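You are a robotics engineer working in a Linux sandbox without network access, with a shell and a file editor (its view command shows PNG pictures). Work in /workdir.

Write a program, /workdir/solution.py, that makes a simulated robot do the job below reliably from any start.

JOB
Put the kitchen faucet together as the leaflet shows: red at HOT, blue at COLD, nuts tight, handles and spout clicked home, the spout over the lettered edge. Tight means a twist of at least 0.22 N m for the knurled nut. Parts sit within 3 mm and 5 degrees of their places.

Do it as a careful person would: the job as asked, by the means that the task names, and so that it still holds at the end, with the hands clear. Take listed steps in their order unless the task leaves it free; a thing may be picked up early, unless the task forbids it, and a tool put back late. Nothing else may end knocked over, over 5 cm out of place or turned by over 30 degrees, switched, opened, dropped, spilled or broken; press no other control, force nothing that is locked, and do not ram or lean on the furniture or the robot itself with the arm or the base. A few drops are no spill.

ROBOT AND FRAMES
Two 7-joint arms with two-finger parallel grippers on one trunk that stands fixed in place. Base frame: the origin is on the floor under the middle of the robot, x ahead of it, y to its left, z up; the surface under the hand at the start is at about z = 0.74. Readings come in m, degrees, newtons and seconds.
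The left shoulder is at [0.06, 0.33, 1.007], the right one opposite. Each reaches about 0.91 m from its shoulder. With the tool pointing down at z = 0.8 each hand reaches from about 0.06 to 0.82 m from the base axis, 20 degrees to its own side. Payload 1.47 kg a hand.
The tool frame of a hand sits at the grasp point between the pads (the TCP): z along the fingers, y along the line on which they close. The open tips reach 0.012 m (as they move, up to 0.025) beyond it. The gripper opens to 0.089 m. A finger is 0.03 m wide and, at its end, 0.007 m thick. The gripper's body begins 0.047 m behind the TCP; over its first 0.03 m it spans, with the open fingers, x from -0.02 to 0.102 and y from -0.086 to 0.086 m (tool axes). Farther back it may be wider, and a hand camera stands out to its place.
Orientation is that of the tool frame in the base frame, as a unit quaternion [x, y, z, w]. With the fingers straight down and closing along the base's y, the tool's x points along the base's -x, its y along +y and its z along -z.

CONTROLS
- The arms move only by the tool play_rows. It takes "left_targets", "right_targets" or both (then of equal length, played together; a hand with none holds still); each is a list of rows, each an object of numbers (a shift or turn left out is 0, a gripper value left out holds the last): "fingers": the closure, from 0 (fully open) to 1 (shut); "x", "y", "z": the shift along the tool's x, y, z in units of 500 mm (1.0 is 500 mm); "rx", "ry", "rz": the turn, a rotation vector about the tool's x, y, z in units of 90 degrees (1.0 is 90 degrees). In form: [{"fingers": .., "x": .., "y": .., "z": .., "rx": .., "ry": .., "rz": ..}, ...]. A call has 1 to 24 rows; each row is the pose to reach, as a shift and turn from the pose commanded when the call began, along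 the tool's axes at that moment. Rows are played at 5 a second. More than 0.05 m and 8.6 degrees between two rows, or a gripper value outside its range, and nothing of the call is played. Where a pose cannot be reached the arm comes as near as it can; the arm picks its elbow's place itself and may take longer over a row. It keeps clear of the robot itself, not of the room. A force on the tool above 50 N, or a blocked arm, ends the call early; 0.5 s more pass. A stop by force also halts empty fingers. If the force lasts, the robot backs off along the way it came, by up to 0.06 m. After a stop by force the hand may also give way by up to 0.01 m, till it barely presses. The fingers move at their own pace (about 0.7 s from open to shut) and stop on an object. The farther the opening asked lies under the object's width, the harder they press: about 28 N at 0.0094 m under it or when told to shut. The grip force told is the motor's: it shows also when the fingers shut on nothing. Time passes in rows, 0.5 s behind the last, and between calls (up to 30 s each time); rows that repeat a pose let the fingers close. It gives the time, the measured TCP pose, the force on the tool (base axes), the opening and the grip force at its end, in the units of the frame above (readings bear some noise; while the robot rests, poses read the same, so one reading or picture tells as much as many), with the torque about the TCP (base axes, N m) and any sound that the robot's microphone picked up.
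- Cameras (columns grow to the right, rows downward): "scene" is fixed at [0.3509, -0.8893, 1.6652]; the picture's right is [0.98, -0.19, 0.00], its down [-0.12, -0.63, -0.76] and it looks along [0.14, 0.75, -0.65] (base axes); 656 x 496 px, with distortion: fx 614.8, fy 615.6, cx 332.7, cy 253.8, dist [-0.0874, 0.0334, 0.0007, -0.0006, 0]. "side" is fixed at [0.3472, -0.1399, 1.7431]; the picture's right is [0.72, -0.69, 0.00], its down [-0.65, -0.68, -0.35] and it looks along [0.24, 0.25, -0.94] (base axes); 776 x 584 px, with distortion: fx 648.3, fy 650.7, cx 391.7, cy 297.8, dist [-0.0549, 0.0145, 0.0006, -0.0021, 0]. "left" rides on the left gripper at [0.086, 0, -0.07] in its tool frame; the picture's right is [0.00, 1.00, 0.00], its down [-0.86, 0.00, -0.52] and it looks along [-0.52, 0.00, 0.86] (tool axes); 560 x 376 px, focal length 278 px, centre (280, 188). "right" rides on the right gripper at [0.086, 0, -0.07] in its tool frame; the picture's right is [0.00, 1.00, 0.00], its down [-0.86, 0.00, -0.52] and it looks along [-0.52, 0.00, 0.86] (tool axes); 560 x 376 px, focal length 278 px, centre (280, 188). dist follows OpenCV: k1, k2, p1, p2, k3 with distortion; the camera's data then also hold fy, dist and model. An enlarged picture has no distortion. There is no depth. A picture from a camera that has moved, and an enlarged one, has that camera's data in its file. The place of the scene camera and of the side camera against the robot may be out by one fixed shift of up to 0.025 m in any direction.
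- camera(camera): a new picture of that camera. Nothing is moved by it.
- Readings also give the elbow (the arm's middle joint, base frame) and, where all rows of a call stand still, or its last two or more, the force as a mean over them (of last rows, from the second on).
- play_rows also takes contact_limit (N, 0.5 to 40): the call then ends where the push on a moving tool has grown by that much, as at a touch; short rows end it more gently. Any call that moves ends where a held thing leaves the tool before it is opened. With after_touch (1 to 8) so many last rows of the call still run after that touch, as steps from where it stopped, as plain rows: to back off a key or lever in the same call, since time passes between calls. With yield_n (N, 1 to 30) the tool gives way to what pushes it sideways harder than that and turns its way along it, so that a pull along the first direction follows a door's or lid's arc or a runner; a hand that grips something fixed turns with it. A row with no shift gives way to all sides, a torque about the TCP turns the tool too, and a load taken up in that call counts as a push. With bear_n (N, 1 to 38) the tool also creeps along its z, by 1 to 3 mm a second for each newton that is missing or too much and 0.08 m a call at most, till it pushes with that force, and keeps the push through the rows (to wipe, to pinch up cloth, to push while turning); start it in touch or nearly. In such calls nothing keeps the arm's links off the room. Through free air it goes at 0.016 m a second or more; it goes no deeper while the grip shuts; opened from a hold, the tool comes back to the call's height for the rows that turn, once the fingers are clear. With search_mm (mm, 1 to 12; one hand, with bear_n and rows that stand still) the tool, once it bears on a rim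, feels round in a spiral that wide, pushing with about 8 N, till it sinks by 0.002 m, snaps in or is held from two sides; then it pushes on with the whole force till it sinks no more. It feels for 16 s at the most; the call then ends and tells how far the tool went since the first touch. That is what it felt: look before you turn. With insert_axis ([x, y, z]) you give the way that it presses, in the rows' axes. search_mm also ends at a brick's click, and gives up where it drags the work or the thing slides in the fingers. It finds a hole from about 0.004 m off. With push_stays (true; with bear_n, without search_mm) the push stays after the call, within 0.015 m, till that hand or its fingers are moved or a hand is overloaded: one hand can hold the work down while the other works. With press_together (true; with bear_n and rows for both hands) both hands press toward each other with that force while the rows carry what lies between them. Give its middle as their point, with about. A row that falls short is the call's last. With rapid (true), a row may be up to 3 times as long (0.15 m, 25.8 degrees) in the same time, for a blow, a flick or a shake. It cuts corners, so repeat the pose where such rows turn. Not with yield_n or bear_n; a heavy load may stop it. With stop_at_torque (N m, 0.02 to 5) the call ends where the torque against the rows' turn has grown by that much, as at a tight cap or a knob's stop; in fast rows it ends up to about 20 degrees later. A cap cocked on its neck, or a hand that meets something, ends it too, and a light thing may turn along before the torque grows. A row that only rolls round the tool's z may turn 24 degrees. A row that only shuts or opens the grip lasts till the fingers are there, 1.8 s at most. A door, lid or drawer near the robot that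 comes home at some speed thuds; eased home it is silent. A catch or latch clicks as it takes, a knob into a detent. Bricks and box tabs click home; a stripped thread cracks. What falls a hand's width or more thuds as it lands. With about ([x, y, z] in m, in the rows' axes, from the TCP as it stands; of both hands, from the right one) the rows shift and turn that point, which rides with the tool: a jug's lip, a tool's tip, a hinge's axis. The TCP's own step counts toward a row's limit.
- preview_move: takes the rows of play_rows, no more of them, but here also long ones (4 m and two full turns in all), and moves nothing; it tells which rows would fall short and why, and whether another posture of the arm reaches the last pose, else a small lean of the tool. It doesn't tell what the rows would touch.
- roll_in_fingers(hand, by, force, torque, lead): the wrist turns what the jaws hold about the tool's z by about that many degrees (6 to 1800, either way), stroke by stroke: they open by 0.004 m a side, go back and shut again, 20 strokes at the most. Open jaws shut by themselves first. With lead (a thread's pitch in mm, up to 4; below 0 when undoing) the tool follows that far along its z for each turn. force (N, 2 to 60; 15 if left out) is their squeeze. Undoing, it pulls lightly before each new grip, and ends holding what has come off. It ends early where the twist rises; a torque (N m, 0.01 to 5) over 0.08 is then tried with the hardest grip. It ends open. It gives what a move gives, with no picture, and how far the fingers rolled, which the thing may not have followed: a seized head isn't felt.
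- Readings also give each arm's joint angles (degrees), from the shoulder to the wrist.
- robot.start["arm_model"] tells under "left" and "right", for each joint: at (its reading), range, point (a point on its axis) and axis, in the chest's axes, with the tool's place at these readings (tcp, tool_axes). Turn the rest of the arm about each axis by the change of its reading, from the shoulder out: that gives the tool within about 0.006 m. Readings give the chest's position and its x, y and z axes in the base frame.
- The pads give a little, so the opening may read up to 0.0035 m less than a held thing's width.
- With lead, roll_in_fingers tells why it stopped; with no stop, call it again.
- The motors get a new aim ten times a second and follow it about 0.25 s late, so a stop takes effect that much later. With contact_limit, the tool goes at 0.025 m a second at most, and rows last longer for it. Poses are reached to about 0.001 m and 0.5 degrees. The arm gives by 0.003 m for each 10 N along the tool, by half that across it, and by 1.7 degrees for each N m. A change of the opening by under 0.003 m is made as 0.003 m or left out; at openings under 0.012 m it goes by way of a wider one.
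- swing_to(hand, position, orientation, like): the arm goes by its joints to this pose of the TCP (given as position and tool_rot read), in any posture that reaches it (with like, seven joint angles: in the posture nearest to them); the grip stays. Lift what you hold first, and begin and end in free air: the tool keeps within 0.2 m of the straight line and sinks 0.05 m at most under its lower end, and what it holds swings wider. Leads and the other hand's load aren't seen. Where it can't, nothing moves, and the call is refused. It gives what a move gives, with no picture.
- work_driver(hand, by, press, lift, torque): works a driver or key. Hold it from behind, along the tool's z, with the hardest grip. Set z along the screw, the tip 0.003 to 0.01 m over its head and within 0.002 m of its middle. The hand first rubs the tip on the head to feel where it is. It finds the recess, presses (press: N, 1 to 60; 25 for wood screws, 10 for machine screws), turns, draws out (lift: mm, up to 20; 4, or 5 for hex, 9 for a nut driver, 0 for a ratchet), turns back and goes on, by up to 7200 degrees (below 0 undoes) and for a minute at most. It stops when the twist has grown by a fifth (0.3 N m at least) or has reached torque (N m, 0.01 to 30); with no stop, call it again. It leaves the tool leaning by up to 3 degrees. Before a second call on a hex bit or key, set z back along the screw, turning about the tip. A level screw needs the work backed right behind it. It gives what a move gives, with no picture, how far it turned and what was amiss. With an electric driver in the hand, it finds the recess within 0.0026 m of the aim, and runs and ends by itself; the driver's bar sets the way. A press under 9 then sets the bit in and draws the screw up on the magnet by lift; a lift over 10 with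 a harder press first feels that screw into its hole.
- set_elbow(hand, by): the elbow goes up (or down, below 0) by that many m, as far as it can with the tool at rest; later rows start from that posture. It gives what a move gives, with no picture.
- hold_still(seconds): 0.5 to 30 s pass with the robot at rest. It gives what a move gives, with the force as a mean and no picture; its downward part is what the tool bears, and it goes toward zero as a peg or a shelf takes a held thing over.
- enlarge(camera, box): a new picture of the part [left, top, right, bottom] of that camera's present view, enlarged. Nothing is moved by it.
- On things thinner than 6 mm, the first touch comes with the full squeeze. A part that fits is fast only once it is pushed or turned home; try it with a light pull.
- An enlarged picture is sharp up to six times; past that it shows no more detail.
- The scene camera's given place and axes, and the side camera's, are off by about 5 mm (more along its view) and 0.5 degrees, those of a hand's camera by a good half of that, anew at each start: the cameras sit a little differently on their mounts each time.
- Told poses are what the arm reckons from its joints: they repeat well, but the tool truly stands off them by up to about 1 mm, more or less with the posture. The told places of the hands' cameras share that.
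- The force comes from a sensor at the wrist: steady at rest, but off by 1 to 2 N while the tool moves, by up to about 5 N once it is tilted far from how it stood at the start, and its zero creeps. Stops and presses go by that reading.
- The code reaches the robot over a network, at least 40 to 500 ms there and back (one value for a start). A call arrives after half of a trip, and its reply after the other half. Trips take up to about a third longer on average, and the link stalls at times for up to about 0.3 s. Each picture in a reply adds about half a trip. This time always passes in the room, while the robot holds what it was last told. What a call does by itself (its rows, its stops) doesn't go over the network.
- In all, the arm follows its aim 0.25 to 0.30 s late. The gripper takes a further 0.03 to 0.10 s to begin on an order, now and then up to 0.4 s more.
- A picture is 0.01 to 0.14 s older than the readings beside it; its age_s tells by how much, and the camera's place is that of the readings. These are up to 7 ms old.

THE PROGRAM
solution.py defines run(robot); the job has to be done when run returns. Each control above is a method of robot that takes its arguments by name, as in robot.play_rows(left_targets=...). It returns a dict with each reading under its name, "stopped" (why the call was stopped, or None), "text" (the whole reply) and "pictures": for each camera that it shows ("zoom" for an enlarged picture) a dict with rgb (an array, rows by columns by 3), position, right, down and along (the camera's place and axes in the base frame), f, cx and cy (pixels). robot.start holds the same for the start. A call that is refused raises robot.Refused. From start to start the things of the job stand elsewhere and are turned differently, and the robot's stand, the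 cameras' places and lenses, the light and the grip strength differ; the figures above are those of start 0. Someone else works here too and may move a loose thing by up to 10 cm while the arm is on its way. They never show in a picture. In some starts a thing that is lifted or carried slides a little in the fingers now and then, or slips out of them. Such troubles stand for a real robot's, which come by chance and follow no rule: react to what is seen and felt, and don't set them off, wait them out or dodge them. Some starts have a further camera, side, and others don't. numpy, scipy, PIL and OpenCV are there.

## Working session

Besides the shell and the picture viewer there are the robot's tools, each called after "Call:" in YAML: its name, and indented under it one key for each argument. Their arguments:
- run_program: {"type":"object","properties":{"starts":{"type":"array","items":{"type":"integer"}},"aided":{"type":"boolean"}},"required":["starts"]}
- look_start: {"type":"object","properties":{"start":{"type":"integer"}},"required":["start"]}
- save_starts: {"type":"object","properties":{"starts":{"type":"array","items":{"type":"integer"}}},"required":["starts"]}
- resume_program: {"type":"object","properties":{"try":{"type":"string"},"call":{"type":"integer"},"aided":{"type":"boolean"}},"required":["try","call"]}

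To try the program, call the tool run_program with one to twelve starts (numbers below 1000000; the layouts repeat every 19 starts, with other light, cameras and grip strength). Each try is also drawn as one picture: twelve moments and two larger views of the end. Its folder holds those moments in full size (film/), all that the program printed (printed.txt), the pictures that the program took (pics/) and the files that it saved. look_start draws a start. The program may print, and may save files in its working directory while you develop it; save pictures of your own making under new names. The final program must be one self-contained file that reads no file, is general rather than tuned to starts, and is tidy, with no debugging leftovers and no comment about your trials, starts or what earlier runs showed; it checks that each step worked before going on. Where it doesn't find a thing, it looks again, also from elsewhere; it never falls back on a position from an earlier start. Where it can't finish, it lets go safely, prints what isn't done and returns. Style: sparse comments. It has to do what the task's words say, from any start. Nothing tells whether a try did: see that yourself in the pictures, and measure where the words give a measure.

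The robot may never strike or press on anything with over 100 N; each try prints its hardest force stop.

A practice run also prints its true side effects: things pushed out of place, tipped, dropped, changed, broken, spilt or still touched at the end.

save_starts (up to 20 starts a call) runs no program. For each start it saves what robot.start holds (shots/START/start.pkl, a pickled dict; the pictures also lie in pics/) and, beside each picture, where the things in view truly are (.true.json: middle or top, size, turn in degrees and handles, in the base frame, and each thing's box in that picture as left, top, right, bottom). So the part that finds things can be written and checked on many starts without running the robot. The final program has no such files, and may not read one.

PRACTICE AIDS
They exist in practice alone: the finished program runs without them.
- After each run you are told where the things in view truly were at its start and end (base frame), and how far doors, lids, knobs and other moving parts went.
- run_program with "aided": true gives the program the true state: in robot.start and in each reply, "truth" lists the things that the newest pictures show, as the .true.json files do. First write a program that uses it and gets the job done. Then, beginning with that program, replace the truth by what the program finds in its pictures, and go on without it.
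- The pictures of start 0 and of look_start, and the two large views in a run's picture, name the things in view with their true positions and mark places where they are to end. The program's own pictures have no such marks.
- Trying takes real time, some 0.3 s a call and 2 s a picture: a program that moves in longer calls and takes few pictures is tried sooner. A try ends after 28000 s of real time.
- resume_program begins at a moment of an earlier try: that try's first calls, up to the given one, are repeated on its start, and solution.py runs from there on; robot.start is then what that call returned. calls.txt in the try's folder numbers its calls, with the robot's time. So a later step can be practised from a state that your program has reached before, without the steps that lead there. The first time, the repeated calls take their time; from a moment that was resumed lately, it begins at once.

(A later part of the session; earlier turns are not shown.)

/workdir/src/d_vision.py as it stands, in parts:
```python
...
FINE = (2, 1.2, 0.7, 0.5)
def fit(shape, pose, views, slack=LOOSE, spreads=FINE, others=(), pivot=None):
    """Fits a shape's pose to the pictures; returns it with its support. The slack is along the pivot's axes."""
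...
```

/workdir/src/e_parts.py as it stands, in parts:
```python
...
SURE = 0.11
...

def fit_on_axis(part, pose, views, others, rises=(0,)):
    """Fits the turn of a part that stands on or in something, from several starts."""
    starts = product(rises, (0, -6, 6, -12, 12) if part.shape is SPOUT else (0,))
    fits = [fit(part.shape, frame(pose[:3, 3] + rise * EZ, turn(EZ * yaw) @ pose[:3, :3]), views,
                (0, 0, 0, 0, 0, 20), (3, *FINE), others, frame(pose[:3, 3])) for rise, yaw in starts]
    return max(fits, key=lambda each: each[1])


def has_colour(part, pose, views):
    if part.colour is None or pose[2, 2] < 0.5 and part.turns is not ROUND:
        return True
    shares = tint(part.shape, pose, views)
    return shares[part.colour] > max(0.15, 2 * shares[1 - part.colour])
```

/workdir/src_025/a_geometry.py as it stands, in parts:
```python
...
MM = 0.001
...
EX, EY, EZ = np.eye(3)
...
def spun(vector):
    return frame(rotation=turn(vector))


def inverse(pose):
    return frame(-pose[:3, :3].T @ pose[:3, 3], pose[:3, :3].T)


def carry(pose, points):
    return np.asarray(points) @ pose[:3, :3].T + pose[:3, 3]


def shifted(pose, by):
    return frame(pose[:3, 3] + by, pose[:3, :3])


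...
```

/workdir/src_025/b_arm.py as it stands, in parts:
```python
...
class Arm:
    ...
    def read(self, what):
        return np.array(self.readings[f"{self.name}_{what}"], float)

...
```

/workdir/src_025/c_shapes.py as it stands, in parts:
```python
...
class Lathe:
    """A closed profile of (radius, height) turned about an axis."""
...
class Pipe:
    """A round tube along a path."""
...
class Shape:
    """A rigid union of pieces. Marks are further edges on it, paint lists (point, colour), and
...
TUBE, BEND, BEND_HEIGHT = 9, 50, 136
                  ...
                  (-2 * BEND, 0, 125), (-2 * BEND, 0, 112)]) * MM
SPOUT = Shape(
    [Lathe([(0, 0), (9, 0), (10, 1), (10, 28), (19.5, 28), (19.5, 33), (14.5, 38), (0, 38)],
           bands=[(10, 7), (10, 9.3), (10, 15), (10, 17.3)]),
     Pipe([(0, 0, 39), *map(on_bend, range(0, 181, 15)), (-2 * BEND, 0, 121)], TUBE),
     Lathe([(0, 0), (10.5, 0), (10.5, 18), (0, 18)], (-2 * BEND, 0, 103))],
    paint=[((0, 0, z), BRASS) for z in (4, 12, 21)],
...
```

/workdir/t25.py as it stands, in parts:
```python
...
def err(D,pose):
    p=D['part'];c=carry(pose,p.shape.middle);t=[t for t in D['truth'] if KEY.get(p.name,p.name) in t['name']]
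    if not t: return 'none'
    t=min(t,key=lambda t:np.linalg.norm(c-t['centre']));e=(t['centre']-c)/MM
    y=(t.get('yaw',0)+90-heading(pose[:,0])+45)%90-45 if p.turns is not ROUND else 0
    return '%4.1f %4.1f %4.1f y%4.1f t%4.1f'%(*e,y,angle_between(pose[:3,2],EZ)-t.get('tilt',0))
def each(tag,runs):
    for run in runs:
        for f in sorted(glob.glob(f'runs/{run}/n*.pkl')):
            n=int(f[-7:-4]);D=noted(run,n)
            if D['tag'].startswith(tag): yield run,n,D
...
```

View /workdir/v/a.png

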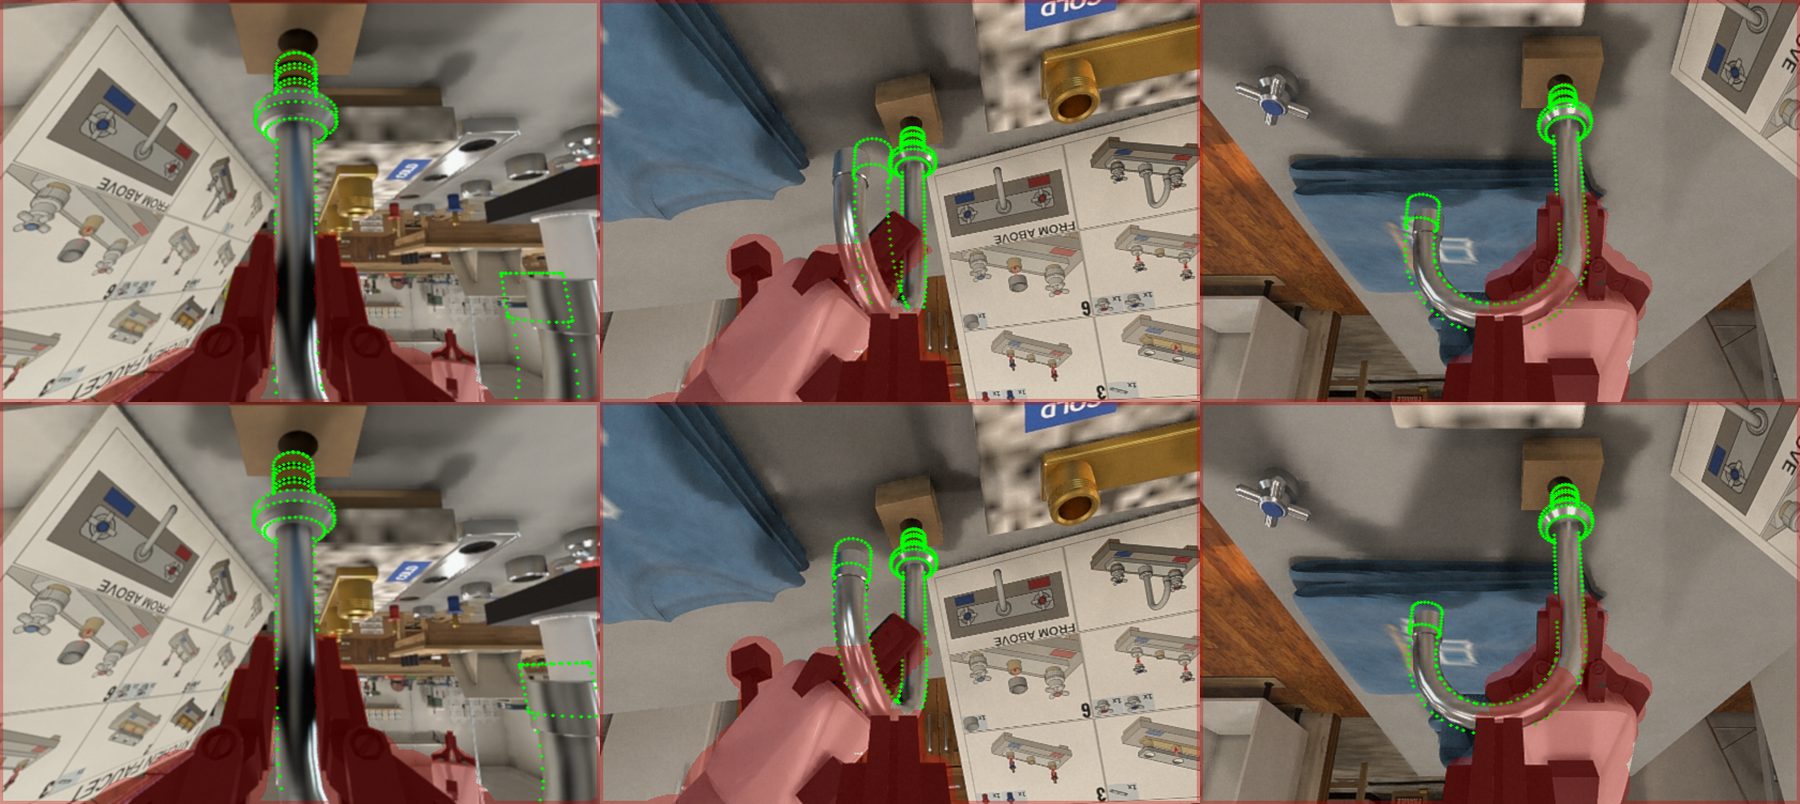

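```bash
cd /workdir && python - <<'E'
p='src/c_shapes.py';s=open(p).read()
s=s.replace('''SPOUT = Shape(
    [Lathe([(0, 0), (9, 0)''','''OUTLET = Lathe([(0, 0), (10.5, 0), (10.5, 18), (0, 18)], (-2 * BEND, 0, 103))
CROOK = Shape([Pipe([*map(on_bend, range(60, 181, 15)), (-2 * BEND, 0, 121)], TUBE), OUTLET])
SPOUT = Shape(
    [Lathe([(0, 0), (9, 0)''')
s=s.replace('''(-2 * BEND, 0, 121)], TUBE),
     Lathe([(0, 0), (10.5, 0), (10.5, 18), (0, 18)], (-2 * BEND, 0, 103))],''','''(-2 * BEND, 0, 121)], TUBE), OUTLET],''')
open(p,'w').write(s)
p='src/e_parts.py';s=open(p).read()
old=s[s.index("def fit_on_axis"):s.index("def has_colour")]
new='''def best_of(fits):
    return max(fits, key=lambda each: each[1])


def fit_swivel(pose, views, others, span=18):
    """Fits how the spout is turned about its shank."""
    return best_of(fit(CROOK, pose @ spun(EZ * yaw), views, (0.1, 0.1, 0.2, 0.05, 0.05, 20), (3, *FINE), others, pose)
                   for yaw in range(-span, span + 1, 6))


def fit_held(part, hand, views, others):
    """Fits a part that the jaws hold: it can hardly shift toward either of them."""
    def refit(pose, *spreads):
        return fit(part.shape, pose, views, (0.8, 0.4, 0.8, 2, 3, 2), spreads, others, hand)

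    plain = fit(part.shape, part.pose, views, (9, 9, 9, 0, 0, 0), (3, *FINE), others)
    free = best_of([refit(plain[0], *FINE[1:]), refit(part.pose, 4, 3, *FINE)])
    if part.shape is SPOUT or max(free[1], plain[1]) < SURE + 0.06:
        free = best_of([free] + [refit(hand @ spun(angle * axis) @ inverse(hand) @ part.pose, 3, *FINE)
                                 for axis in np.eye(3) for angle in (-7, 7)])
    if part.shape is SPOUT:
        return refit(fit_swivel(free[0], views, others)[0], *FINE[1:])
    return free if free[1] > plain[1] + 0.025 else plain


def fit_standing(part, poses, views, others):
    """Fits a part that is thought to stand upright; it is taken as tilted only if that shows clearly."""
    upright = best_of(fit(part.shape, pose, views, (2, 2, 2, 0, 0, 20), (3, *FINE), others) for pose in poses)
    tilted = best_of(fit(part.shape, pose, views, (2, 2, 2, 3, 3, 20), spreads, others)
                     for pose, spreads in ((upright[0], FINE[1:]), (poses[0], (4, 3, *FINE))))
    return tilted if tilted[1] > upright[1] + 0.07 else upright


'''
s=s.replace(old,new)
open(p,'w').write(s)
E
cat > t27.py <<'E'
from t25 import *
runs=[r[5:] for r in sorted(glob.glob('runs/02[45]_start*'))][int(sys.argv[1])::2]
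for run,n,D in each('',runs):
    p=D['part'];V=D['views'];O=D['others'];pr=p.pose=D['prior'];t0=time.time()
    if pr is None: continue
    hand=min((h for h,w in D['hands']),key=lambda h:np.linalg.norm(h[:3,3]-carry(pr,p.shape.middle)))
    if D['tag'].startswith('hold'):
        if p.name!='spout' and 'handle' not in p.name: continue
        R=[fit_held(p,hand,V,O)]
    elif p.name=='spout' and pr[2,2]>0.99 and D['tag'] in('review','confirm'): R=[fit_swivel(pr,V,O)]
    elif D['tag']=='review': R=[fit_standing(p,[shifted(pr,r*EZ) for r in np.arange(0,p.tight+MM,0.006)],V,O)]
    else: continue
    print(run[2:],n,D['tag'][:6],p.name[:9].ljust(9),len(V),*['| %.2f %s'%(s,err(D,q)) for q,s in R],'| was',err(D,D['pose']),'%.0fs'%(time.time()-t0),flush=True)
E
(python t27.py 0 > o1.txt 2>&1 & python t27.py 1 > o2.txt 2>&1; wait); cat o1.txt o2.txt
```

```text
4_start0 1 hold p spout     2 | 0.36 -1.5  1.8  0.8 y-3.0 t 0.2 | was  1.1  0.9  0.7 y 0.2 t 0.1 1s
4_start0 2 review spout     2 | 0.12  2.9 -2.8 -1.3 y 4.6 t-2.0 | was -4.6  2.5 -0.4 y-7.5 t 0.3 0s
4_start0 6 review deck plat 2 | 0.29  1.1  1.2 -0.3 y 0.3 t 0.0 | was  1.0  1.1 -0.2 y 0.4 t 0.3 0s
4_start0 9 review hot cartr 2 | 0.54  0.6 -0.1 -0.4 y 0.0 t 0.0 | was  0.7 -0.0 -0.5 y 0.0 t 0.3 1s
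4_start0 12 review cold cart 2 | 0.47  0.6  0.1 -0.2 y 0.0 t 0.0 | was  0.6  0.1 -0.2 y 0.0 t 0.1 1s
4_start0 15 review hot nut   2 | 0.45  0.2  0.1  0.3 y 0.0 t 0.0 | was  0.2  0.0  0.3 y 0.0 t 0.4 0s
4_start0 16 review hot nut   2 | 0.44  0.2  0.2  0.3 y 0.0 t 0.0 | was  0.2  0.2  0.3 y 0.0 t 0.6 0s
4_start0 19 review cold nut  2 | 0.45  0.9  0.1  0.3 y 0.0 t 0.0 | was  0.9  0.1  0.2 y 0.0 t 0.8 0s
4_start0 20 review cold nut  2 | 0.44  0.7  0.5  0.7 y 0.0 t 0.0 | was  0.7  0.6  0.7 y 0.0 t 0.3 0s
4_start0 22 hold p hot handl 2 | 0.24 -0.2  0.1 -0.2 y-0.6 t-0.8 | was -0.2  0.1 -0.2 y-0.6 t-0.8 0s
4_start0 23 review hot handl 2 | 0.29  0.7  0.0 -0.2 y-0.1 t 0.0 | was  0.7 -0.0 -0.2 y-0.1 t 0.4 0s
4_start0 25 hold p cold hand 2 | 0.21  0.8 -0.4  0.2 y 0.0 t-0.9 | was  0.9 -0.5  0.1 y 0.0 t-0.9 0s
4_start0 26 review cold hand 2 | 0.27  1.0  0.4 -0.1 y 0.1 t 0.0 | was  1.0  0.4 -0.1 y 0.2 t 0.3 0s
4_start0 27 review cold hand 2 | 0.28  0.6 -0.1  0.0 y-0.3 t 0.3 | was  0.7 -0.2  0.1 y-0.3 t 0.3 0s
4_start0 30 review collar    2 | 0.42  1.0  0.5  0.2 y 0.0 t 0.0 | was  1.1  0.4  0.3 y 0.0 t 0.1 0s
4_start0 31 confir spout     1 | 0.13  0.4  1.1 -0.3 y-1.0 t 0.3 | was -0.2  0.7 -0.4 y-0.6 t 0.3 0s
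4_start0 32 confir spout     1 | 0.20 -0.7  0.9 -0.4 y-1.3 t 0.3 | was -0.6  1.5 -0.4 y-1.5 t 0.3 0s
4_start17 1 hold p spout     2 | 0.36 -0.6 -1.9 -0.7 y-0.4 t 1.8 | was  1.0  0.1  0.7 y 0.5 t 0.0 1s
4_start17 2 review spout     2 | 0.15 -0.7 -3.4 -1.3 y 0.1 t-2.0 | was  0.4 -1.4 -1.7 y 0.3 t-1.5 0s
4_start17 7 review deck plat 2 | 0.28  0.5 -0.7 -0.4 y 0.3 t 0.0 | was  0.6 -0.8 -0.7 y 0.3 t 0.2 0s
4_start17 10 review hot cartr 2 | 0.43  0.8  0.1 -1.3 y 0.0 t 0.0 | was  0.8  0.0 -1.3 y 0.0 t 0.1 0s
4_start17 13 review cold cart 2 | 0.46  1.3  0.1 -0.3 y 0.0 t 0.0 | was  1.3  0.1 -0.3 y 0.0 t 0.2 0s
4_start17 16 review hot nut   2 | 0.46  0.5 -0.4  0.4 y 0.0 t 0.0 | was  0.5 -0.5  0.4 y 0.0 t 0.4 0s
4_start17 17 review hot nut   2 | 0.45  0.4 -0.4  0.4 y 0.0 t 0.0 | was  0.4 -0.5  0.4 y 0.0 t 0.6 0s
4_start17 20 review cold nut  2 | 0.52  1.0 -0.2  0.8 y 0.0 t 0.0 | was  1.0 -0.3  0.7 y 0.0 t 0.4 0s
4_start17 21 review cold nut  2 | 0.46  1.0  0.0  0.5 y 0.0 t 0.0 | was  1.1 -0.0  0.6 y 0.0 t 0.5 0s
4_start17 23 hold p hot handl 1 | 0.22  0.5 -0.5 -0.5 y 0.7 t-0.5 | was -3.1  3.7  3.9 y 0.0 t-3.9 0s
4_start17 24 review hot handl 2 | 0.28  0.3  0.9  1.4 y 0.0 t 0.0 | was  0.2  1.1  1.7 y 0.3 t 0.5 0s
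4_start17 26 hold p cold hand 2 | 0.25  1.3 -0.4 -0.2 y 0.1 t-0.6 | was  1.3 -0.6 -0.1 y-1.0 t-1.0 0s
4_start17 27 review cold hand 2 | 0.28  1.6  0.1  0.3 y-0.1 t 0.0 | was  1.6 -0.0  0.3 y-0.1 t 0.4 0s
4_start17 30 review collar    2 | 0.37  0.6 -0.1  0.2 y 0.0 t 0.0 | was  0.6 -0.2  0.1 y 0.0 t 0.5 0s
4_start17 31 confir spout     1 | 0.11  0.4 -1.4 -1.7 y 0.4 t-1.5 | was -0.0 -2.1 -1.7 y 1.3 t-1.5 0s
4_start17 32 hold p spout     2 | 0.31 -0.1  0.2 -0.3 y 0.1 t-0.6 | was -1.6 -2.1 -2.1 y 0.1 t-2.5 1s
4_start17 33 review spout     2 | 0.16  0.2 -0.1  0.8 y-0.1 t 0.0 | was -0.0 -0.1  0.7 y-0.4 t 0.6 0s
5_start26 1 hold p spout     3 | 0.38 -0.2 -1.5 -0.1 y 0.1 t 0.6 | was -1.9 -2.1  0.3 y-0.2 t-0.7 2s
5_start26 2 review spout     3 | 0.08  2.2 -4.8 -0.3 y-3.8 t-2.0 | was -1.2  0.9  1.6 y 3.1 t 0.3 0s
5_start26 5 review deck plat 2 | 0.20  0.3  1.2 -0.4 y 0.1 t 0.0 | was  0.4  1.2 -0.1 y-0.1 t 1.3 0s
5_start26 8 review hot cartr 2 | 0.42  0.7  0.1 -0.4 y 0.0 t 0.0 | was  0.7  0.2 -0.4 y 0.0 t 0.3 0s
5_start26 11 review cold cart 2 | 0.49 -0.4  1.2 -0.1 y 0.0 t 0.0 | was -0.5  1.2 -0.1 y 0.0 t 0.2 0s
5_start26 14 review hot nut   2 | 0.45  0.3  0.8  1.3 y 0.0 t 0.0 | was  0.2  0.8  1.2 y 0.0 t 0.6 0s
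5_start26 15 review hot nut   2 | 0.39  0.4  0.4  0.8 y 0.0 t 0.0 | was  0.4  0.4  0.8 y 0.0 t 0.3 0s
5_start26 18 review cold nut  2 | 0.43  0.0  0.6  0.5 y 0.0 t 0.0 | was  0.0  0.8  0.5 y 0.0 t 0.8 0s
5_start26 19 review cold nut  2 | 0.46 -0.0  0.8  0.6 y 0.0 t 0.0 | was -0.1  0.8  0.6 y 0.0 t 0.7 0s
5_start26 21 hold p hot handl 2 | 0.21  0.2  1.0  0.8 y 0.1 t 0.4 | was  0.2  1.0  0.8 y 0.1 t 0.4 0s
5_start26 22 review hot handl 2 | 0.24  0.5  0.5  0.2 y 0.5 t 0.0 | was  0.7  0.4  0.2 y 0.5 t 0.5 0s
5_start26 24 hold p cold hand 2 | 0.24 -0.1  0.4  0.2 y-0.0 t 0.4 | was -0.1  0.4  0.2 y-0.0 t 0.4 0s
5_start26 25 review cold hand 2 | 0.26 -0.6  0.8  0.1 y-0.4 t 0.0 | was -0.6  0.8  0.1 y-0.5 t 0.6 0s
5_start26 28 review collar    2 | 0.36  0.1  0.9  0.2 y 0.0 t 0.0 | was  0.1  0.8  0.1 y 0.0 t 1.2 0s
5_start26 29 confir spout     1 | 0.16 -0.9 -5.8  1.6 y-5.3 t 0.3 | was -1.1  1.9  1.6 y 4.3 t 0.3 0s
5_start26 30 hold p spout     3 | 0.33  0.6 -0.2 -0.1 y-0.0 t 0.4 | was  0.8 -2.6 -0.7 y 4.2 t-1.0 1s
5_start26 31 review spout     3 | 0.25 -0.4  0.6  0.9 y-0.3 t 0.0 | was -0.4  0.7  1.6 y-0.2 t 0.5 0s
5_start28 1 hold p spout     3 | 0.38  0.1  0.1  1.3 y-0.3 t-0.1 | was  1.1 -0.9  1.7 y-0.8 t-1.8 2s
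5_start28 2 hold p spout     3 | 0.41  0.6  0.5  0.5 y 0.1 t 0.2 | was  1.2  4.8  2.9 y-2.2 t-1.9 1s
5_start28 3 review spout     3 | 0.01 -1.2 -2.3 -1.4 y 1.4 t-2.0 | was  1.1  0.4  0.6 y-0.2 t 0.3 0s
5_start28 14 review deck plat 2 | 0.16  0.2  0.9 -0.4 y 0.1 t 0.0 | was  0.4  0.9 -0.4 y-0.0 t 1.1 0s
5_start28 17 review hot cartr 2 | 0.46  1.0 -0.0 -0.4 y 0.0 t 0.0 | was  0.9  0.1 -0.3 y 0.0 t 0.3 0s
5_start28 20 review cold cart 2 | 0.45  0.9  0.8 -0.2 y 0.0 t 0.0 | was  1.0  0.9 -0.1 y 0.0 t 0.6 0s
5_start28 23 review hot nut   2 | 0.46  0.6  0.7  0.5 y 0.0 t 0.0 | was  0.6  0.5  0.2 y 0.0 t 0.7 0s
5_start28 24 review hot nut   2 | 0.47  0.4  0.7  0.4 y 0.0 t 0.0 | was  0.4  0.7  0.4 y 0.0 t 0.5 0s
5_start28 27 review cold nut  2 | 0.49  0.7  0.8  0.5 y 0.0 t 0.0 | was  0.7  0.9  0.4 y 0.0 t 0.9 0s
5_start28 28 review cold nut  2 | 0.51  0.6  1.0  0.5 y 0.0 t 0.0 | was  0.6  1.0  0.5 y 0.0 t 0.5 0s
5_start28 30 hold p hot handl 2 | 0.23  1.1 -0.2 -0.5 y 0.4 t-0.3 | was  2.0 -1.0 -1.8 y 0.2 t-4.8 0s
5_start28 31 review hot handl 2 | 0.30  0.9  0.1  0.0 y 0.3 t 0.0 | was  0.9  0.0  0.0 y 0.3 t 0.2 0s
5_start28 33 hold p cold hand 2 | 0.25  0.7  0.2 -0.0 y-0.1 t 0.5 | was  0.7  0.1 -0.1 y-0.1 t 0.5 0s
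5_start28 34 review cold hand 2 | 0.26  1.1  0.9  0.2 y-0.4 t 0.0 | was  1.1  0.9  0.2 y-0.3 t 0.4 0s
5_start28 37 review collar    2 | 0.42  0.4  0.7  0.2 y 0.0 t 0.0 | was -1.6  2.5  6.2 y 0.0 t15.3 0s
5_start28 49 review collar    2 | 0.40  0.5  0.5  0.1 y 0.0 t 0.0 | was  1.2  3.7  4.9 y 0.0 t10.8 0s
5_start28 51 confir spout     1 | 0.10  0.3 -0.7 -0.4 y-0.4 t-0.7 | was  0.2 -0.5 -0.4 y-0.3 t-0.7 0s
5_start28 52 hold p spout     3 | 0.35 -1.4  4.2 -0.8 y-3.1 t 1.8 | was  0.5  0.0  0.2 y-0.7 t-0.7 1s
5_start28 53 review spout     3 | 0.25  1.0  0.1  0.8 y 0.0 t 0.0 | was  0.7  0.3  1.0 y-0.0 t 0.7 0s
5_start28 54 confir spout     1 | 0.18  0.6 -0.6  1.0 y 1.1 t 0.7 | was  0.9 -0.8  1.0 y 0.7 t 0.7 0s
5_start28 56 confir spout     1 | 0.28  0.7  0.1  1.4 y-0.0 t 0.2 | was 17.1 -1.3  1.4 y-5.3 t 0.2 0s
5_start28 57 confir spout     1 | 0.14 17.1 -1.5  1.4 y-5.1 t 0.2 | was  8.0 -0.4  1.4 y 1.0 t 0.2 0s
5_start28 58 confir spout     1 | 0.20  8.0 -0.7  1.4 y 1.5 t 0.2 | was 14.2 -1.1  1.4 y-5.5 t 0.2 0s
5_start28 59 confir spout     1 | 0.14 14.2 -0.9  1.4 y-5.7 t 0.2 | was 11.2 -2.6  1.4 y-8.3 t 0.2 0s
5_start28 61 confir spout     1 | 0.22  0.6 -0.9  1.5 y 1.4 t 0.3 | was  1.8 -1.2  1.5 y 1.1 t 0.3 0s
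5_start28 63 confir spout     1 | 0.23  0.5  0.1  1.3 y-0.2 t 0.1 | was 11.9 -0.7  1.3 y-1.1 t 0.1 0s
5_start28 64 confir spout     1 | 0.17 11.9 -1.2  1.3 y-0.5 t 0.1 | was 12.5 -1.0  1.3 y-2.2 t 0.1 0s
5_start28 66 confir spout     1 | 0.13  0.6  3.6 -0.7 y-3.5 t-0.8 | was -0.7 -6.2 -0.7 y 8.4 t-0.8 0s
5_start28 67 confir spout     1 | 0.10 -1.2 -8.3 -0.7 y11.0 t-0.8 | was -2.6 -6.6 -0.7 y11.7 t-0.8 0s
5_start28 68 hold p spout     3 | 0.29  0.4  0.3  0.6 y-0.2 t-0.1 | was  0.4 -7.8 -0.3 y10.3 t-0.9 1s
5_start28 69 review spout     3 | 0.23  0.2  0.8  0.8 y 0.2 t 0.0 | was  0.2  0.9  0.9 y 0.1 t 0.6 0s
5_start30 1 hold p spout     3 | 0.28  0.1 -0.3  0.6 y-0.3 t 0.2 | was -0.6 -6.4 -0.2 y 7.8 t-0.8 2s
5_start30 2 review spout     3 | 0.04 -3.2 -4.5 -1.3 y 3.9 t-2.0 | was -0.6  0.7  0.6 y-1.6 t 0.3 0s
5_start30 5 review deck plat 2 | 0.24  0.4 -0.7 -0.2 y 0.6 t 0.0 | was  0.4 -0.8  0.0 y 0.7 t 0.9 0s
5_start30 8 review hot cartr 2 | 0.41  0.7  0.2 -0.1 y 0.0 t 0.0 | was  0.6  0.3 -0.1 y 0.0 t 0.8 0s
5_start30 11 review cold cart 2 | 0.49  0.1  0.5 -0.4 y 0.0 t 0.0 | was  0.1  0.6 -0.3 y 0.0 t 0.2 0s
5_start30 14 review hot nut   2 | 0.44  0.2  0.1  0.6 y 0.0 t 0.0 | was  0.2  0.1  0.5 y 0.0 t 0.5 0s
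5_start30 15 review hot nut   2 | 0.42  0.2  0.1  0.5 y 0.0 t 0.0 | was  0.3  0.1  0.5 y 0.0 t 0.7 0s
5_start30 18 review cold nut  2 | 0.41 -0.0 -0.0  0.5 y 0.0 t 0.0 | was -0.0  0.0  0.4 y 0.0 t 1.0 0s
5_start30 19 review cold nut  2 | 0.45 -0.1  0.2  0.6 y 0.0 t 0.0 | was -0.0  0.2  0.6 y 0.0 t 0.6 0s
5_start30 21 hold p hot handl 2 | 0.24 -0.2  0.7 -0.1 y-0.6 t-0.7 | was -0.3  0.5 -0.3 y-0.3 t-2.7 0s
5_start30 22 review hot handl 2 | 0.27  0.5 -0.1  0.3 y-0.1 t 0.0 | was  0.5 -0.0  0.3 y-0.1 t 0.5 0s
5_start30 24 hold p cold hand 2 | 0.24 -0.3  0.2  0.1 y 0.3 t 0.3 | was -0.3  0.2  0.1 y 0.3 t 0.3 0s
5_start30 25 review cold hand 2 | 0.31 -0.1  0.4  0.2 y-0.4 t 0.0 | was -0.0  0.5  0.2 y-0.4 t 0.6 0s
5_start30 28 review collar    2 | 0.41  0.3  0.8  0.5 y 0.0 t 0.0 | was  0.4  0.6  0.3 y 0.0 t 0.0 0s
5_start30 29 confir spout     1 | 0.14 -0.7  1.1  0.6 y-2.1 t 0.3 | was -0.7  1.1  0.6 y-2.1 t 0.3 0s
5_start30 30 hold p spout     3 | 0.29 -0.2 -0.1  0.1 y 0.6 t-0.1 | was -0.3  2.0 -0.8 y-1.0 t-0.9 1s
5_start30 31 review spout     3 | 0.19  0.4  0.2  0.9 y-0.4 t 0.0 | was  0.0  0.6  2.0 y-0.3 t 0.5 0s
4_start11 1 hold p spout     2 | 0.30 -1.3  0.5  0.4 y-0.5 t-0.3 | was -1.0  0.7  0.9 y-0.4 t-0.8 1s
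4_start11 2 review spout     2 | 0.11 -19.7 15.4 -1.3 y-30.5 t-2.0 | was -0.7 -0.1  0.3 y-0.1 t 0.4 0s
5_start25 1 hold p spout     3 | 0.31  0.0  0.3  1.2 y 0.7 t 0.8 | was -0.3  0.5  0.7 y 1.2 t 0.1 2s
5_start25 2 review spout     3 | 0.09 -2.0  1.7 -0.1 y-2.1 t-0.9 | was  1.1 -1.2  1.6 y 1.5 t 1.3 0s
5_start25 9 review deck plat 2 | 0.21  0.5  1.6  0.2 y 0.3 t 0.0 | was  0.6  1.5  0.2 y 0.2 t 0.7 0s
5_start25 12 review hot cartr 2 | 0.49  0.3  0.8  0.1 y 0.0 t 0.0 | was  0.3  0.9  0.1 y 0.0 t 0.4 0s
5_start25 15 review cold cart 2 | 0.39  0.9  0.9 -0.1 y 0.0 t 0.0 | was  0.9  1.0 -0.1 y 0.0 t 0.3 0s
5_start25 18 review hot nut   2 | 0.43  0.2  0.8  0.8 y 0.0 t 0.0 | was  0.3  0.8  0.7 y 0.0 t 0.3 0s
5_start25 19 review hot nut   2 | 0.41  0.2  0.9  0.4 y 0.0 t 0.0 | was  0.3  0.9  0.4 y 0.0 t 0.7 0s
5_start25 22 review cold nut  2 | 0.47  0.4  1.2  0.6 y 0.0 t 0.0 | was  0.4  1.2  0.5 y 0.0 t 0.9 0s
5_start25 23 review cold nut  2 | 0.47  0.4  1.2  0.6 y 0.0 t 0.0 | was  0.3  1.3  0.6 y 0.0 t 0.7 0s
5_start25 25 hold p hot handl 2 | 0.21  0.3  0.1  0.3 y 0.0 t 0.3 | was  0.2  0.1  0.3 y 0.0 t 0.3 0s
5_start25 26 review hot handl 2 | 0.25  0.4  1.4  0.3 y-0.4 t 0.0 | was  0.3  1.4  0.4 y-0.4 t 0.4 0s
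5_start25 28 hold p cold hand 2 | 0.20  0.3  1.1  0.5 y 0.1 t 0.1 | was  0.2  1.1  0.5 y 0.1 t 0.1 0s
5_start25 29 review cold hand 2 | 0.27  0.6  0.5  0.2 y 0.1 t 0.0 | was  0.6  0.7  0.3 y 0.2 t 0.3 0s
5_start25 32 review collar    2 | 0.37  0.3  1.4  0.4 y 0.0 t 0.0 | was -0.4  5.6  6.5 y 0.0 t12.2 0s
5_start25 35 review collar    2 | 0.34  0.8  1.1  0.3 y 0.0 t 0.0 | was  0.6  1.9  1.2 y 0.0 t 8.5 0s
5_start25 39 review collar    2 | 0.39  0.4  1.0  0.2 y 0.0 t 0.0 | was  0.4  0.9  0.1 y 0.0 t 7.9 0s
5_start25 42 review collar    2 | 0.40  0.5  0.9  0.1 y 0.0 t 0.0 | was  1.2  0.5  0.2 y 0.0 t11.4 0s
5_start25 46 review collar    2 | 0.44  0.5  0.4  0.2 y 0.0 t 0.0 | was  0.4  0.5 -0.1 y 0.0 t 4.4 0s
5_start25 47 confir spout     1 | 0.19  1.2  0.1  1.6 y-0.3 t 1.3 | was  1.2  0.1  1.6 y-0.1 t 1.3 0s
5_start25 48 hold p spout     3 | 0.35  0.2  0.8  0.2 y 0.3 t 0.4 | was  0.1  1.2 -0.0 y-0.0 t 0.2 1s
5_start25 49 review spout     3 | 0.31 -0.2  0.4  0.9 y 0.4 t 0.0 | was -0.2  0.3  1.4 y 0.2 t 0.2 0s
```

```bash
cd /workdir && python - <<'E'
import re,glob,numpy as np
for f in sorted(glob.glob('runs/025_start*/notes.txt')):
    R=[]
    for l in open(f):
        if 'travel' in l:
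            m=re.findall(r'\[([^\]]*)\]',l)
            if len(m)==2:
                a,b=(np.array(x.split(),float) for x in m);R.append([abs(a[2]),abs(a-b).max(),float(l.split()[-1])])
    if R: R=np.array(R);print(f,len(R),R.max(0),np.percentile(R,90,axis=0))
E
for s in 26 30; do echo == $s; grep -v "register\|  push\|travel\|rolled\|hold \|confirm\|review" runs/025_start$s/notes.txt | cut -c1-150; done; grep register runs/025_start26/notes.txt | awk '{printf "%s ",$NF}'; grep -A12 "lowered 0.435" runs/025_start25/notes.txt | head -5; grep "  push" runs/025_start25/notes.txt | tail -12; sed -n 1,5p runs/025_start28/calls.txt; wc -l runs/025_start*/calls.txt
```

```text
runs/025_start19/notes.txt 13 [34.6   54.72   2.122] [24.94   24.94    0.9984]
runs/025_start20/notes.txt 13 [35.7   58.2    2.421] [24.8   24.8    1.372]
runs/025_start21/notes.txt 13 [35.9   50.29   1.625] [34.28   35.66    1.3204]
runs/025_start22/notes.txt 13 [37.1   60.92   1.603] [25.5    25.5     1.3008]
runs/025_start23/notes.txt 13 [34.5   54.92   1.814] [24.92   24.92    1.3614]
runs/025_start24/notes.txt 13 [36.3   58.34   1.308] [25.54   25.54    1.2334]
runs/025_start25/notes.txt 85 [52.4  64.92  3.34] [35.92   37.18    2.0484]
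runs/025_start26/notes.txt 65 [49.3   60.35   4.452] [35.9   41.972  2.324]
runs/025_start27/notes.txt 13 [37.1   60.68   0.959] [25.44   25.44    0.8748]
runs/025_start28/notes.txt 146 [ 50.9   197.27  179.332] [32.3    41.3     2.7165]
runs/025_start29/notes.txt 13 [33.4   49.42   2.351] [32.4    33.22    1.6024]
runs/025_start30/notes.txt 65 [67.6  67.6   3.18] [49.62   52.44    2.0028]
== 26
   take spout right 0.041 [0. 0. 0.] 36.404 63.054 [ 0.7  -0.3   0.74]
   gripped 0.021 0.019 27.5 [0.7 0.6 0.7]
   lowered -0.921 [0.18 0.2  2.62]
   take deck plate right 0.066 [0. 0. 0.] 0.000 0.000 [ 0.65 -0.07  0.79]
   gripped 0.054 0.054 27.7 [0.4 0.  0. ]
    [right play_rows t=204 p=[650.3 -71.6 814.8]] stopped in row 7 (right hand): touch | 
   lowered 0.469 [-0.15 -0.03  0.26]
   DONE deck plate 211.200
   take hot cartridge left 0.032 [0. 0. 0.] 0.000 0.000 [0.65 0.03 0.8 ]
   gripped 0.010 0.010 28.1 [-0.1  0.1  0. ]
    [left play_rows t=259 p=[643.   37.5 885.2]] stopped in row 3 (left hand): touch | 
   lowered 1.903 [0.14 0.18 0.61]
   DONE hot cartridge 289.500
   take cold cartridge right 0.032 [0. 0. 0.] 8.000 8.000 [ 0.65 -0.17  0.8 ]
   gripped 0.010 0.010 28.0 [ 0.2 -0.3  0.2]
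    [right play_rows t=337 p=[ 640.2 -172.   882.7]] stopped in row 2 (right hand): touch | 
   lowered 1.200 [0.13 0.17 0.35]
   DONE cold cartridge 366.400
   take hot nut left 0.064 [0. 0. 0.] 0.000 0.000 [0.65 0.03 0.82]
   gripped 0.042 0.042 27.6 [-0.5  0.   0. ]
   lowered -0.953 [ 1.85 -0.76  1.53]
   DONE hot nut 556.000
   take cold nut right 0.064 [0. 0. 0.] 0.000 0.000 [ 0.65 -0.17  0.82]
   gripped 0.042 0.042 28.0 [ 0.3 -0.5  0.4]
    [right play_rows t=611 p=[ 649.6 -172.2  851.6]] stopped in row 6 (right hand): touch | 
   lowered 0.206 [ 0.16 -0.03  1.25]
   DONE cold nut 757.800
   take hot handle right 0.066 [0. 0. 0.] 0.000 0.000 [0.65 0.03 0.84]
   gripped 0.044 0.044 28.2 [ 0.7 -0.4  0.6]
   lowered -0.584 [0.59 1.86 2.21]
    [right play_rows t=814 p=[650.3  32.  872.6]]  | snap
   DONE hot handle 820.800
   take cold handle right 0.066 [0. 0. 0.] 0.000 0.000 [ 0.65 -0.17  0.84]
   gripped 0.044 0.044 27.8 [ 0.8 -0.3  0.5]
    [right play_rows t=870 p=[ 650.1 -172.1  892.3]] stopped in row 2 (right hand): touch | 
   lowered 14.329 [-0.01 -0.29  0.06]
    [right play_rows t=874 p=[ 650.3 -172.4  878.1]] stopped in row 3 (right hand): it sank and bears again, or is held from two sides | 
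   searched -0.371 [ 0.08 -0.45  0.63] [-0.2  -0.45  1.77]
    [right play_rows t=883 p=[ 650.  -172.8  876.2]]  | snap
   DONE cold handle 890.500
   take collar right 0.063 [0. 0. 0.] 0.000 0.000 [ 0.65 -0.07  0.81]
   gripped 0.041 0.041 27.4 [ 0.7 -0.7  0.5]
    [right play_rows t=937 p=[649.7 -69.2 834.4]] stopped in row 5 (right hand): touch | 
   lowered -0.271 [-0.05 -0.07  0.88]
   DONE collar 943.800
   take spout right 0.040 [0. 0. 0.] 30.080 30.000 [ 0.65 -0.07  0.8 ]
   gripped 0.018 0.018 28.4 [-2.3 -0.2  1.7]
    [right play_rows t=1040 p=[649.7 -79.1 871.3]] stopped in row 5 (right hand): touch | 
   lowered 0.241 [-0.43  0.16  1.86]
  square#31 spout s=0.19 d=[-0.56  0.9  -0.28] r=[ 0.13 -0.08 -1.22] yaw -1.2 tilt 0.0 | true-fit [ 0.67 -0.36  0.68] yaw -90.0 tilt 0
    [right play_rows t=1058 p=[649.2 -79.2 870.2]]  | snap
   DONE spout 1076.500
== 30
   take spout right 0.040 [0. 0. 0.] 49.409 45.000 [ 0.7  -0.24  0.74]
   gripped 0.018 0.018 27.8 [ 0.1 -0.3  0.9]
   lowered -1.366 [ 0.19 -0.14  0.47]
   take deck plate left 0.076 [0. 0. 0.] 0.000 0.000 [ 0.65 -0.02  0.79]
   gripped 0.054 0.054 28.2 [-1.2  0.6  2.5]
   lowered -0.205 [-0.45 -0.08  2.67]
   DONE deck plate 212.100
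   take hot cartridge left 0.032 [0. 0. 0.] 0.000 0.000 [0.65 0.08 0.8 ]
   gripped 0.010 0.010 28.1 [-0.1  0.6  0.2]
    [left play_rows t=262 p=[649.7  80.8 884.7]] stopped in row 3 (left hand): touch | 
   lowered 1.664 [-0.61 -0.05  0.26]
   DONE hot cartridge 292.800
   take cold cartridge right 0.032 [0. 0. 0.] 0.000 0.000 [ 0.65 -0.12  0.8 ]
   gripped 0.010 0.010 28.4 [ 0.3 -0.3 -0.2]
    [right play_rows t=349 p=[ 650.  -121.8  884.9]] stopped in row 3 (right hand): touch | 
   lowered 1.614 [0.31 0.09 0.37]
   DONE cold cartridge 382.000
   take hot nut left 0.064 [0. 0. 0.] 0.000 0.000 [0.65 0.08 0.82]
   gripped 0.041 0.042 27.7 [-0.3  0.3  0.6]
    [left play_rows t=442 p=[649.3  81.7 852.3]] stopped in row 6 (left hand): touch | 
   lowered -0.229 [ 0.09 -0.15  1.3 ]
   DONE hot nut 590.800
   take cold nut right 0.064 [0. 0. 0.] 0.000 0.000 [ 0.65 -0.12  0.82]
   gripped 0.042 0.042 27.7 [ 0.4 -0.1 -0.5]
    [right play_rows t=646 p=[ 650.1 -122.   852.3]] stopped in row 6 (right hand): touch | 
   lowered -0.558 [-0.27 -0.22  0.87]
   DONE cold nut 817.100
   take hot handle left 0.066 [0. 0. 0.] 0.000 0.000 [0.65 0.08 0.84]
   gripped 0.044 0.044 27.4 [-0.2  0.1  0.6]
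    [left play_rows t=872 p=[647.9  79.2 893.8]] stopped in row 2 (left hand): touch | 
   lowered 13.951 [-0.24  0.16  0.15]
    [left play_rows t=879 p=[647.2  79.7 880.2]] stopped in row 3 (left hand): it sank and bears again, or is held from two sides | 
   searched 0.051 [-0.94  0.74  1.05] [0.09 0.21 1.14]
    [left play_rows t=888 p=[647.   79.  877.4]]  | snap
   DONE hot handle 895.500
   take cold handle right 0.066 [0. 0. 0.] 0.000 0.000 [ 0.65 -0.12  0.84]
   gripped 0.044 0.044 28.3 [ 0.3  0.  -0.9]
    [right play_rows t=943 p=[ 650.8 -121.9  878.2]] stopped in row 4 (right hand): touch | 
   lowered -0.314 [-0.27 -0.1   0.91]
    [right play_rows t=952 p=[ 650.7 -122.7  875.9]]  | snap
   DONE cold handle 959.200
   take collar right 0.063 [0. 0. 0.] 0.000 0.000 [ 0.65 -0.02  0.81]
   gripped 0.041 0.041 27.8 [ 0.5  0.2 -1. ]
   lowered -0.185 [ 0.33 -0.05  1.71]
   DONE collar 1017.800
   take spout right 0.040 [0. 0. 0.] 30.080 30.000 [ 0.65 -0.02  0.8 ]
   gripped 0.018 0.018 28.2 [-0.6  0.2 -0.7]
    [right play_rows t=1105 p=[650.3 -29.  871.8]] stopped in row 5 (right hand): touch | 
   lowered -0.019 [-0.2  -0.19  0.38]
  square#31 spout s=0.16 d=[-0.31  1.63  0.01] r=[-0.19  0.03 -2.37] yaw -2.2 tilt 0.0 | true-fit [ 0.52 -1.35  0.68] yaw -90.0 tilt 0
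    [right play_rows t=1128 p=[650.3 -29.4 870.4]]  | snap
   DONE spout 1147.600
0.656 0.665 0.544 0.607 0.295 0.381 0.207 0.274 0.346 0.365 0.298 0.289 0.302 0.226 0.287 0.400 0.436 0.414 0.303 0.219 0.414 0.297 0.259 0.268 0.344 0.302 0.334 0.400 0.522 0.503 0.494 0.445 0.373 0.316 0.336 0.269 0.400 0.341 0.432 0.354 0.314 0.268 0.395 0.358 0.280 0.216 0.192 0.360 0.243 0.241 0.350 0.169 0.223    lowered 0.435 [ 0.34 -0.15  0.16]
   travel left 10 [18.6 37.1  3.5 47.7 18.8 92.6 97.7] [20.31 36.98  0.   47.86 20.93 92.92 96.83] 0.609
   register right [ 0.3   0.38 -0.01] 0.342
   register left [0.33 0.07 0.04] 0.280
   register left [-0.19 -0.01  0.08] 0.265
     push [-0.3  -0.25 26.7 ] [ 0.34  0.1  -2.36] [-0.1  -0.07  0.02] 0
     push [ 0.06  0.34 29.3 ] [ 0.1   0.14 -2.56] [-0.11 -0.11  0.  ] 0
     push [ 0.05 -0.08 32.8 ] [ 0.23  0.08 -2.44] [-0.1  -0.07  0.03] 0
     push [0. 0. 0.] [ 0.22 -0.12  0.55] [-0.08 -0.09  0.02] 0
     push [ 0.28  0.01 -0.1 ] [-0.79 -0.47  4.86] [-0.06 -0.04  0.04] 0
     push [ 0.36 -0.24 -0.2 ] [-0.8  -0.21  8.58] [-0.06 -0.03  0.03] 0
     push [ 0.54 -0.32 -0.3 ] [-3.43 -2.17 13.37] [-0.1   0.1   0.06] 0
     push [ 0.78 -0.1  -0.4 ] [-2.91 -1.79 16.84] [-0.04  0.13  0.06] 0
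     push [ 1.27  0.08 -0.5 ] [-3.7  -2.6  20.67] [0.03 0.06 0.06] 0
     push [ 1.44  0.54 -0.4 ] [-3.94 -3.09 24.27] [0.11 0.13 0.07] 0
     push [ 1.64  0.95 -0.5 ] [-2.26 -1.57 27.16] [0.17 0.06 0.05] 0
     push [ 1.46  0.9  -1.3 ] [-1.49 -0.96 29.5 ] [ 0.26 -0.02  0.05] 1
1 4.6 s swing_to
2 5.8 s hold_still
3 8.8 s swing_to
4 10.0 s hold_still
5 15.1 s play_rows
  607 runs/025_start25/calls.txt
  475 runs/025_start26/calls.txt
   67 runs/025_start27/calls.txt
  974 runs/025_start28/calls.txt
  485 runs/025_start30/calls.txt
 2608 total
```

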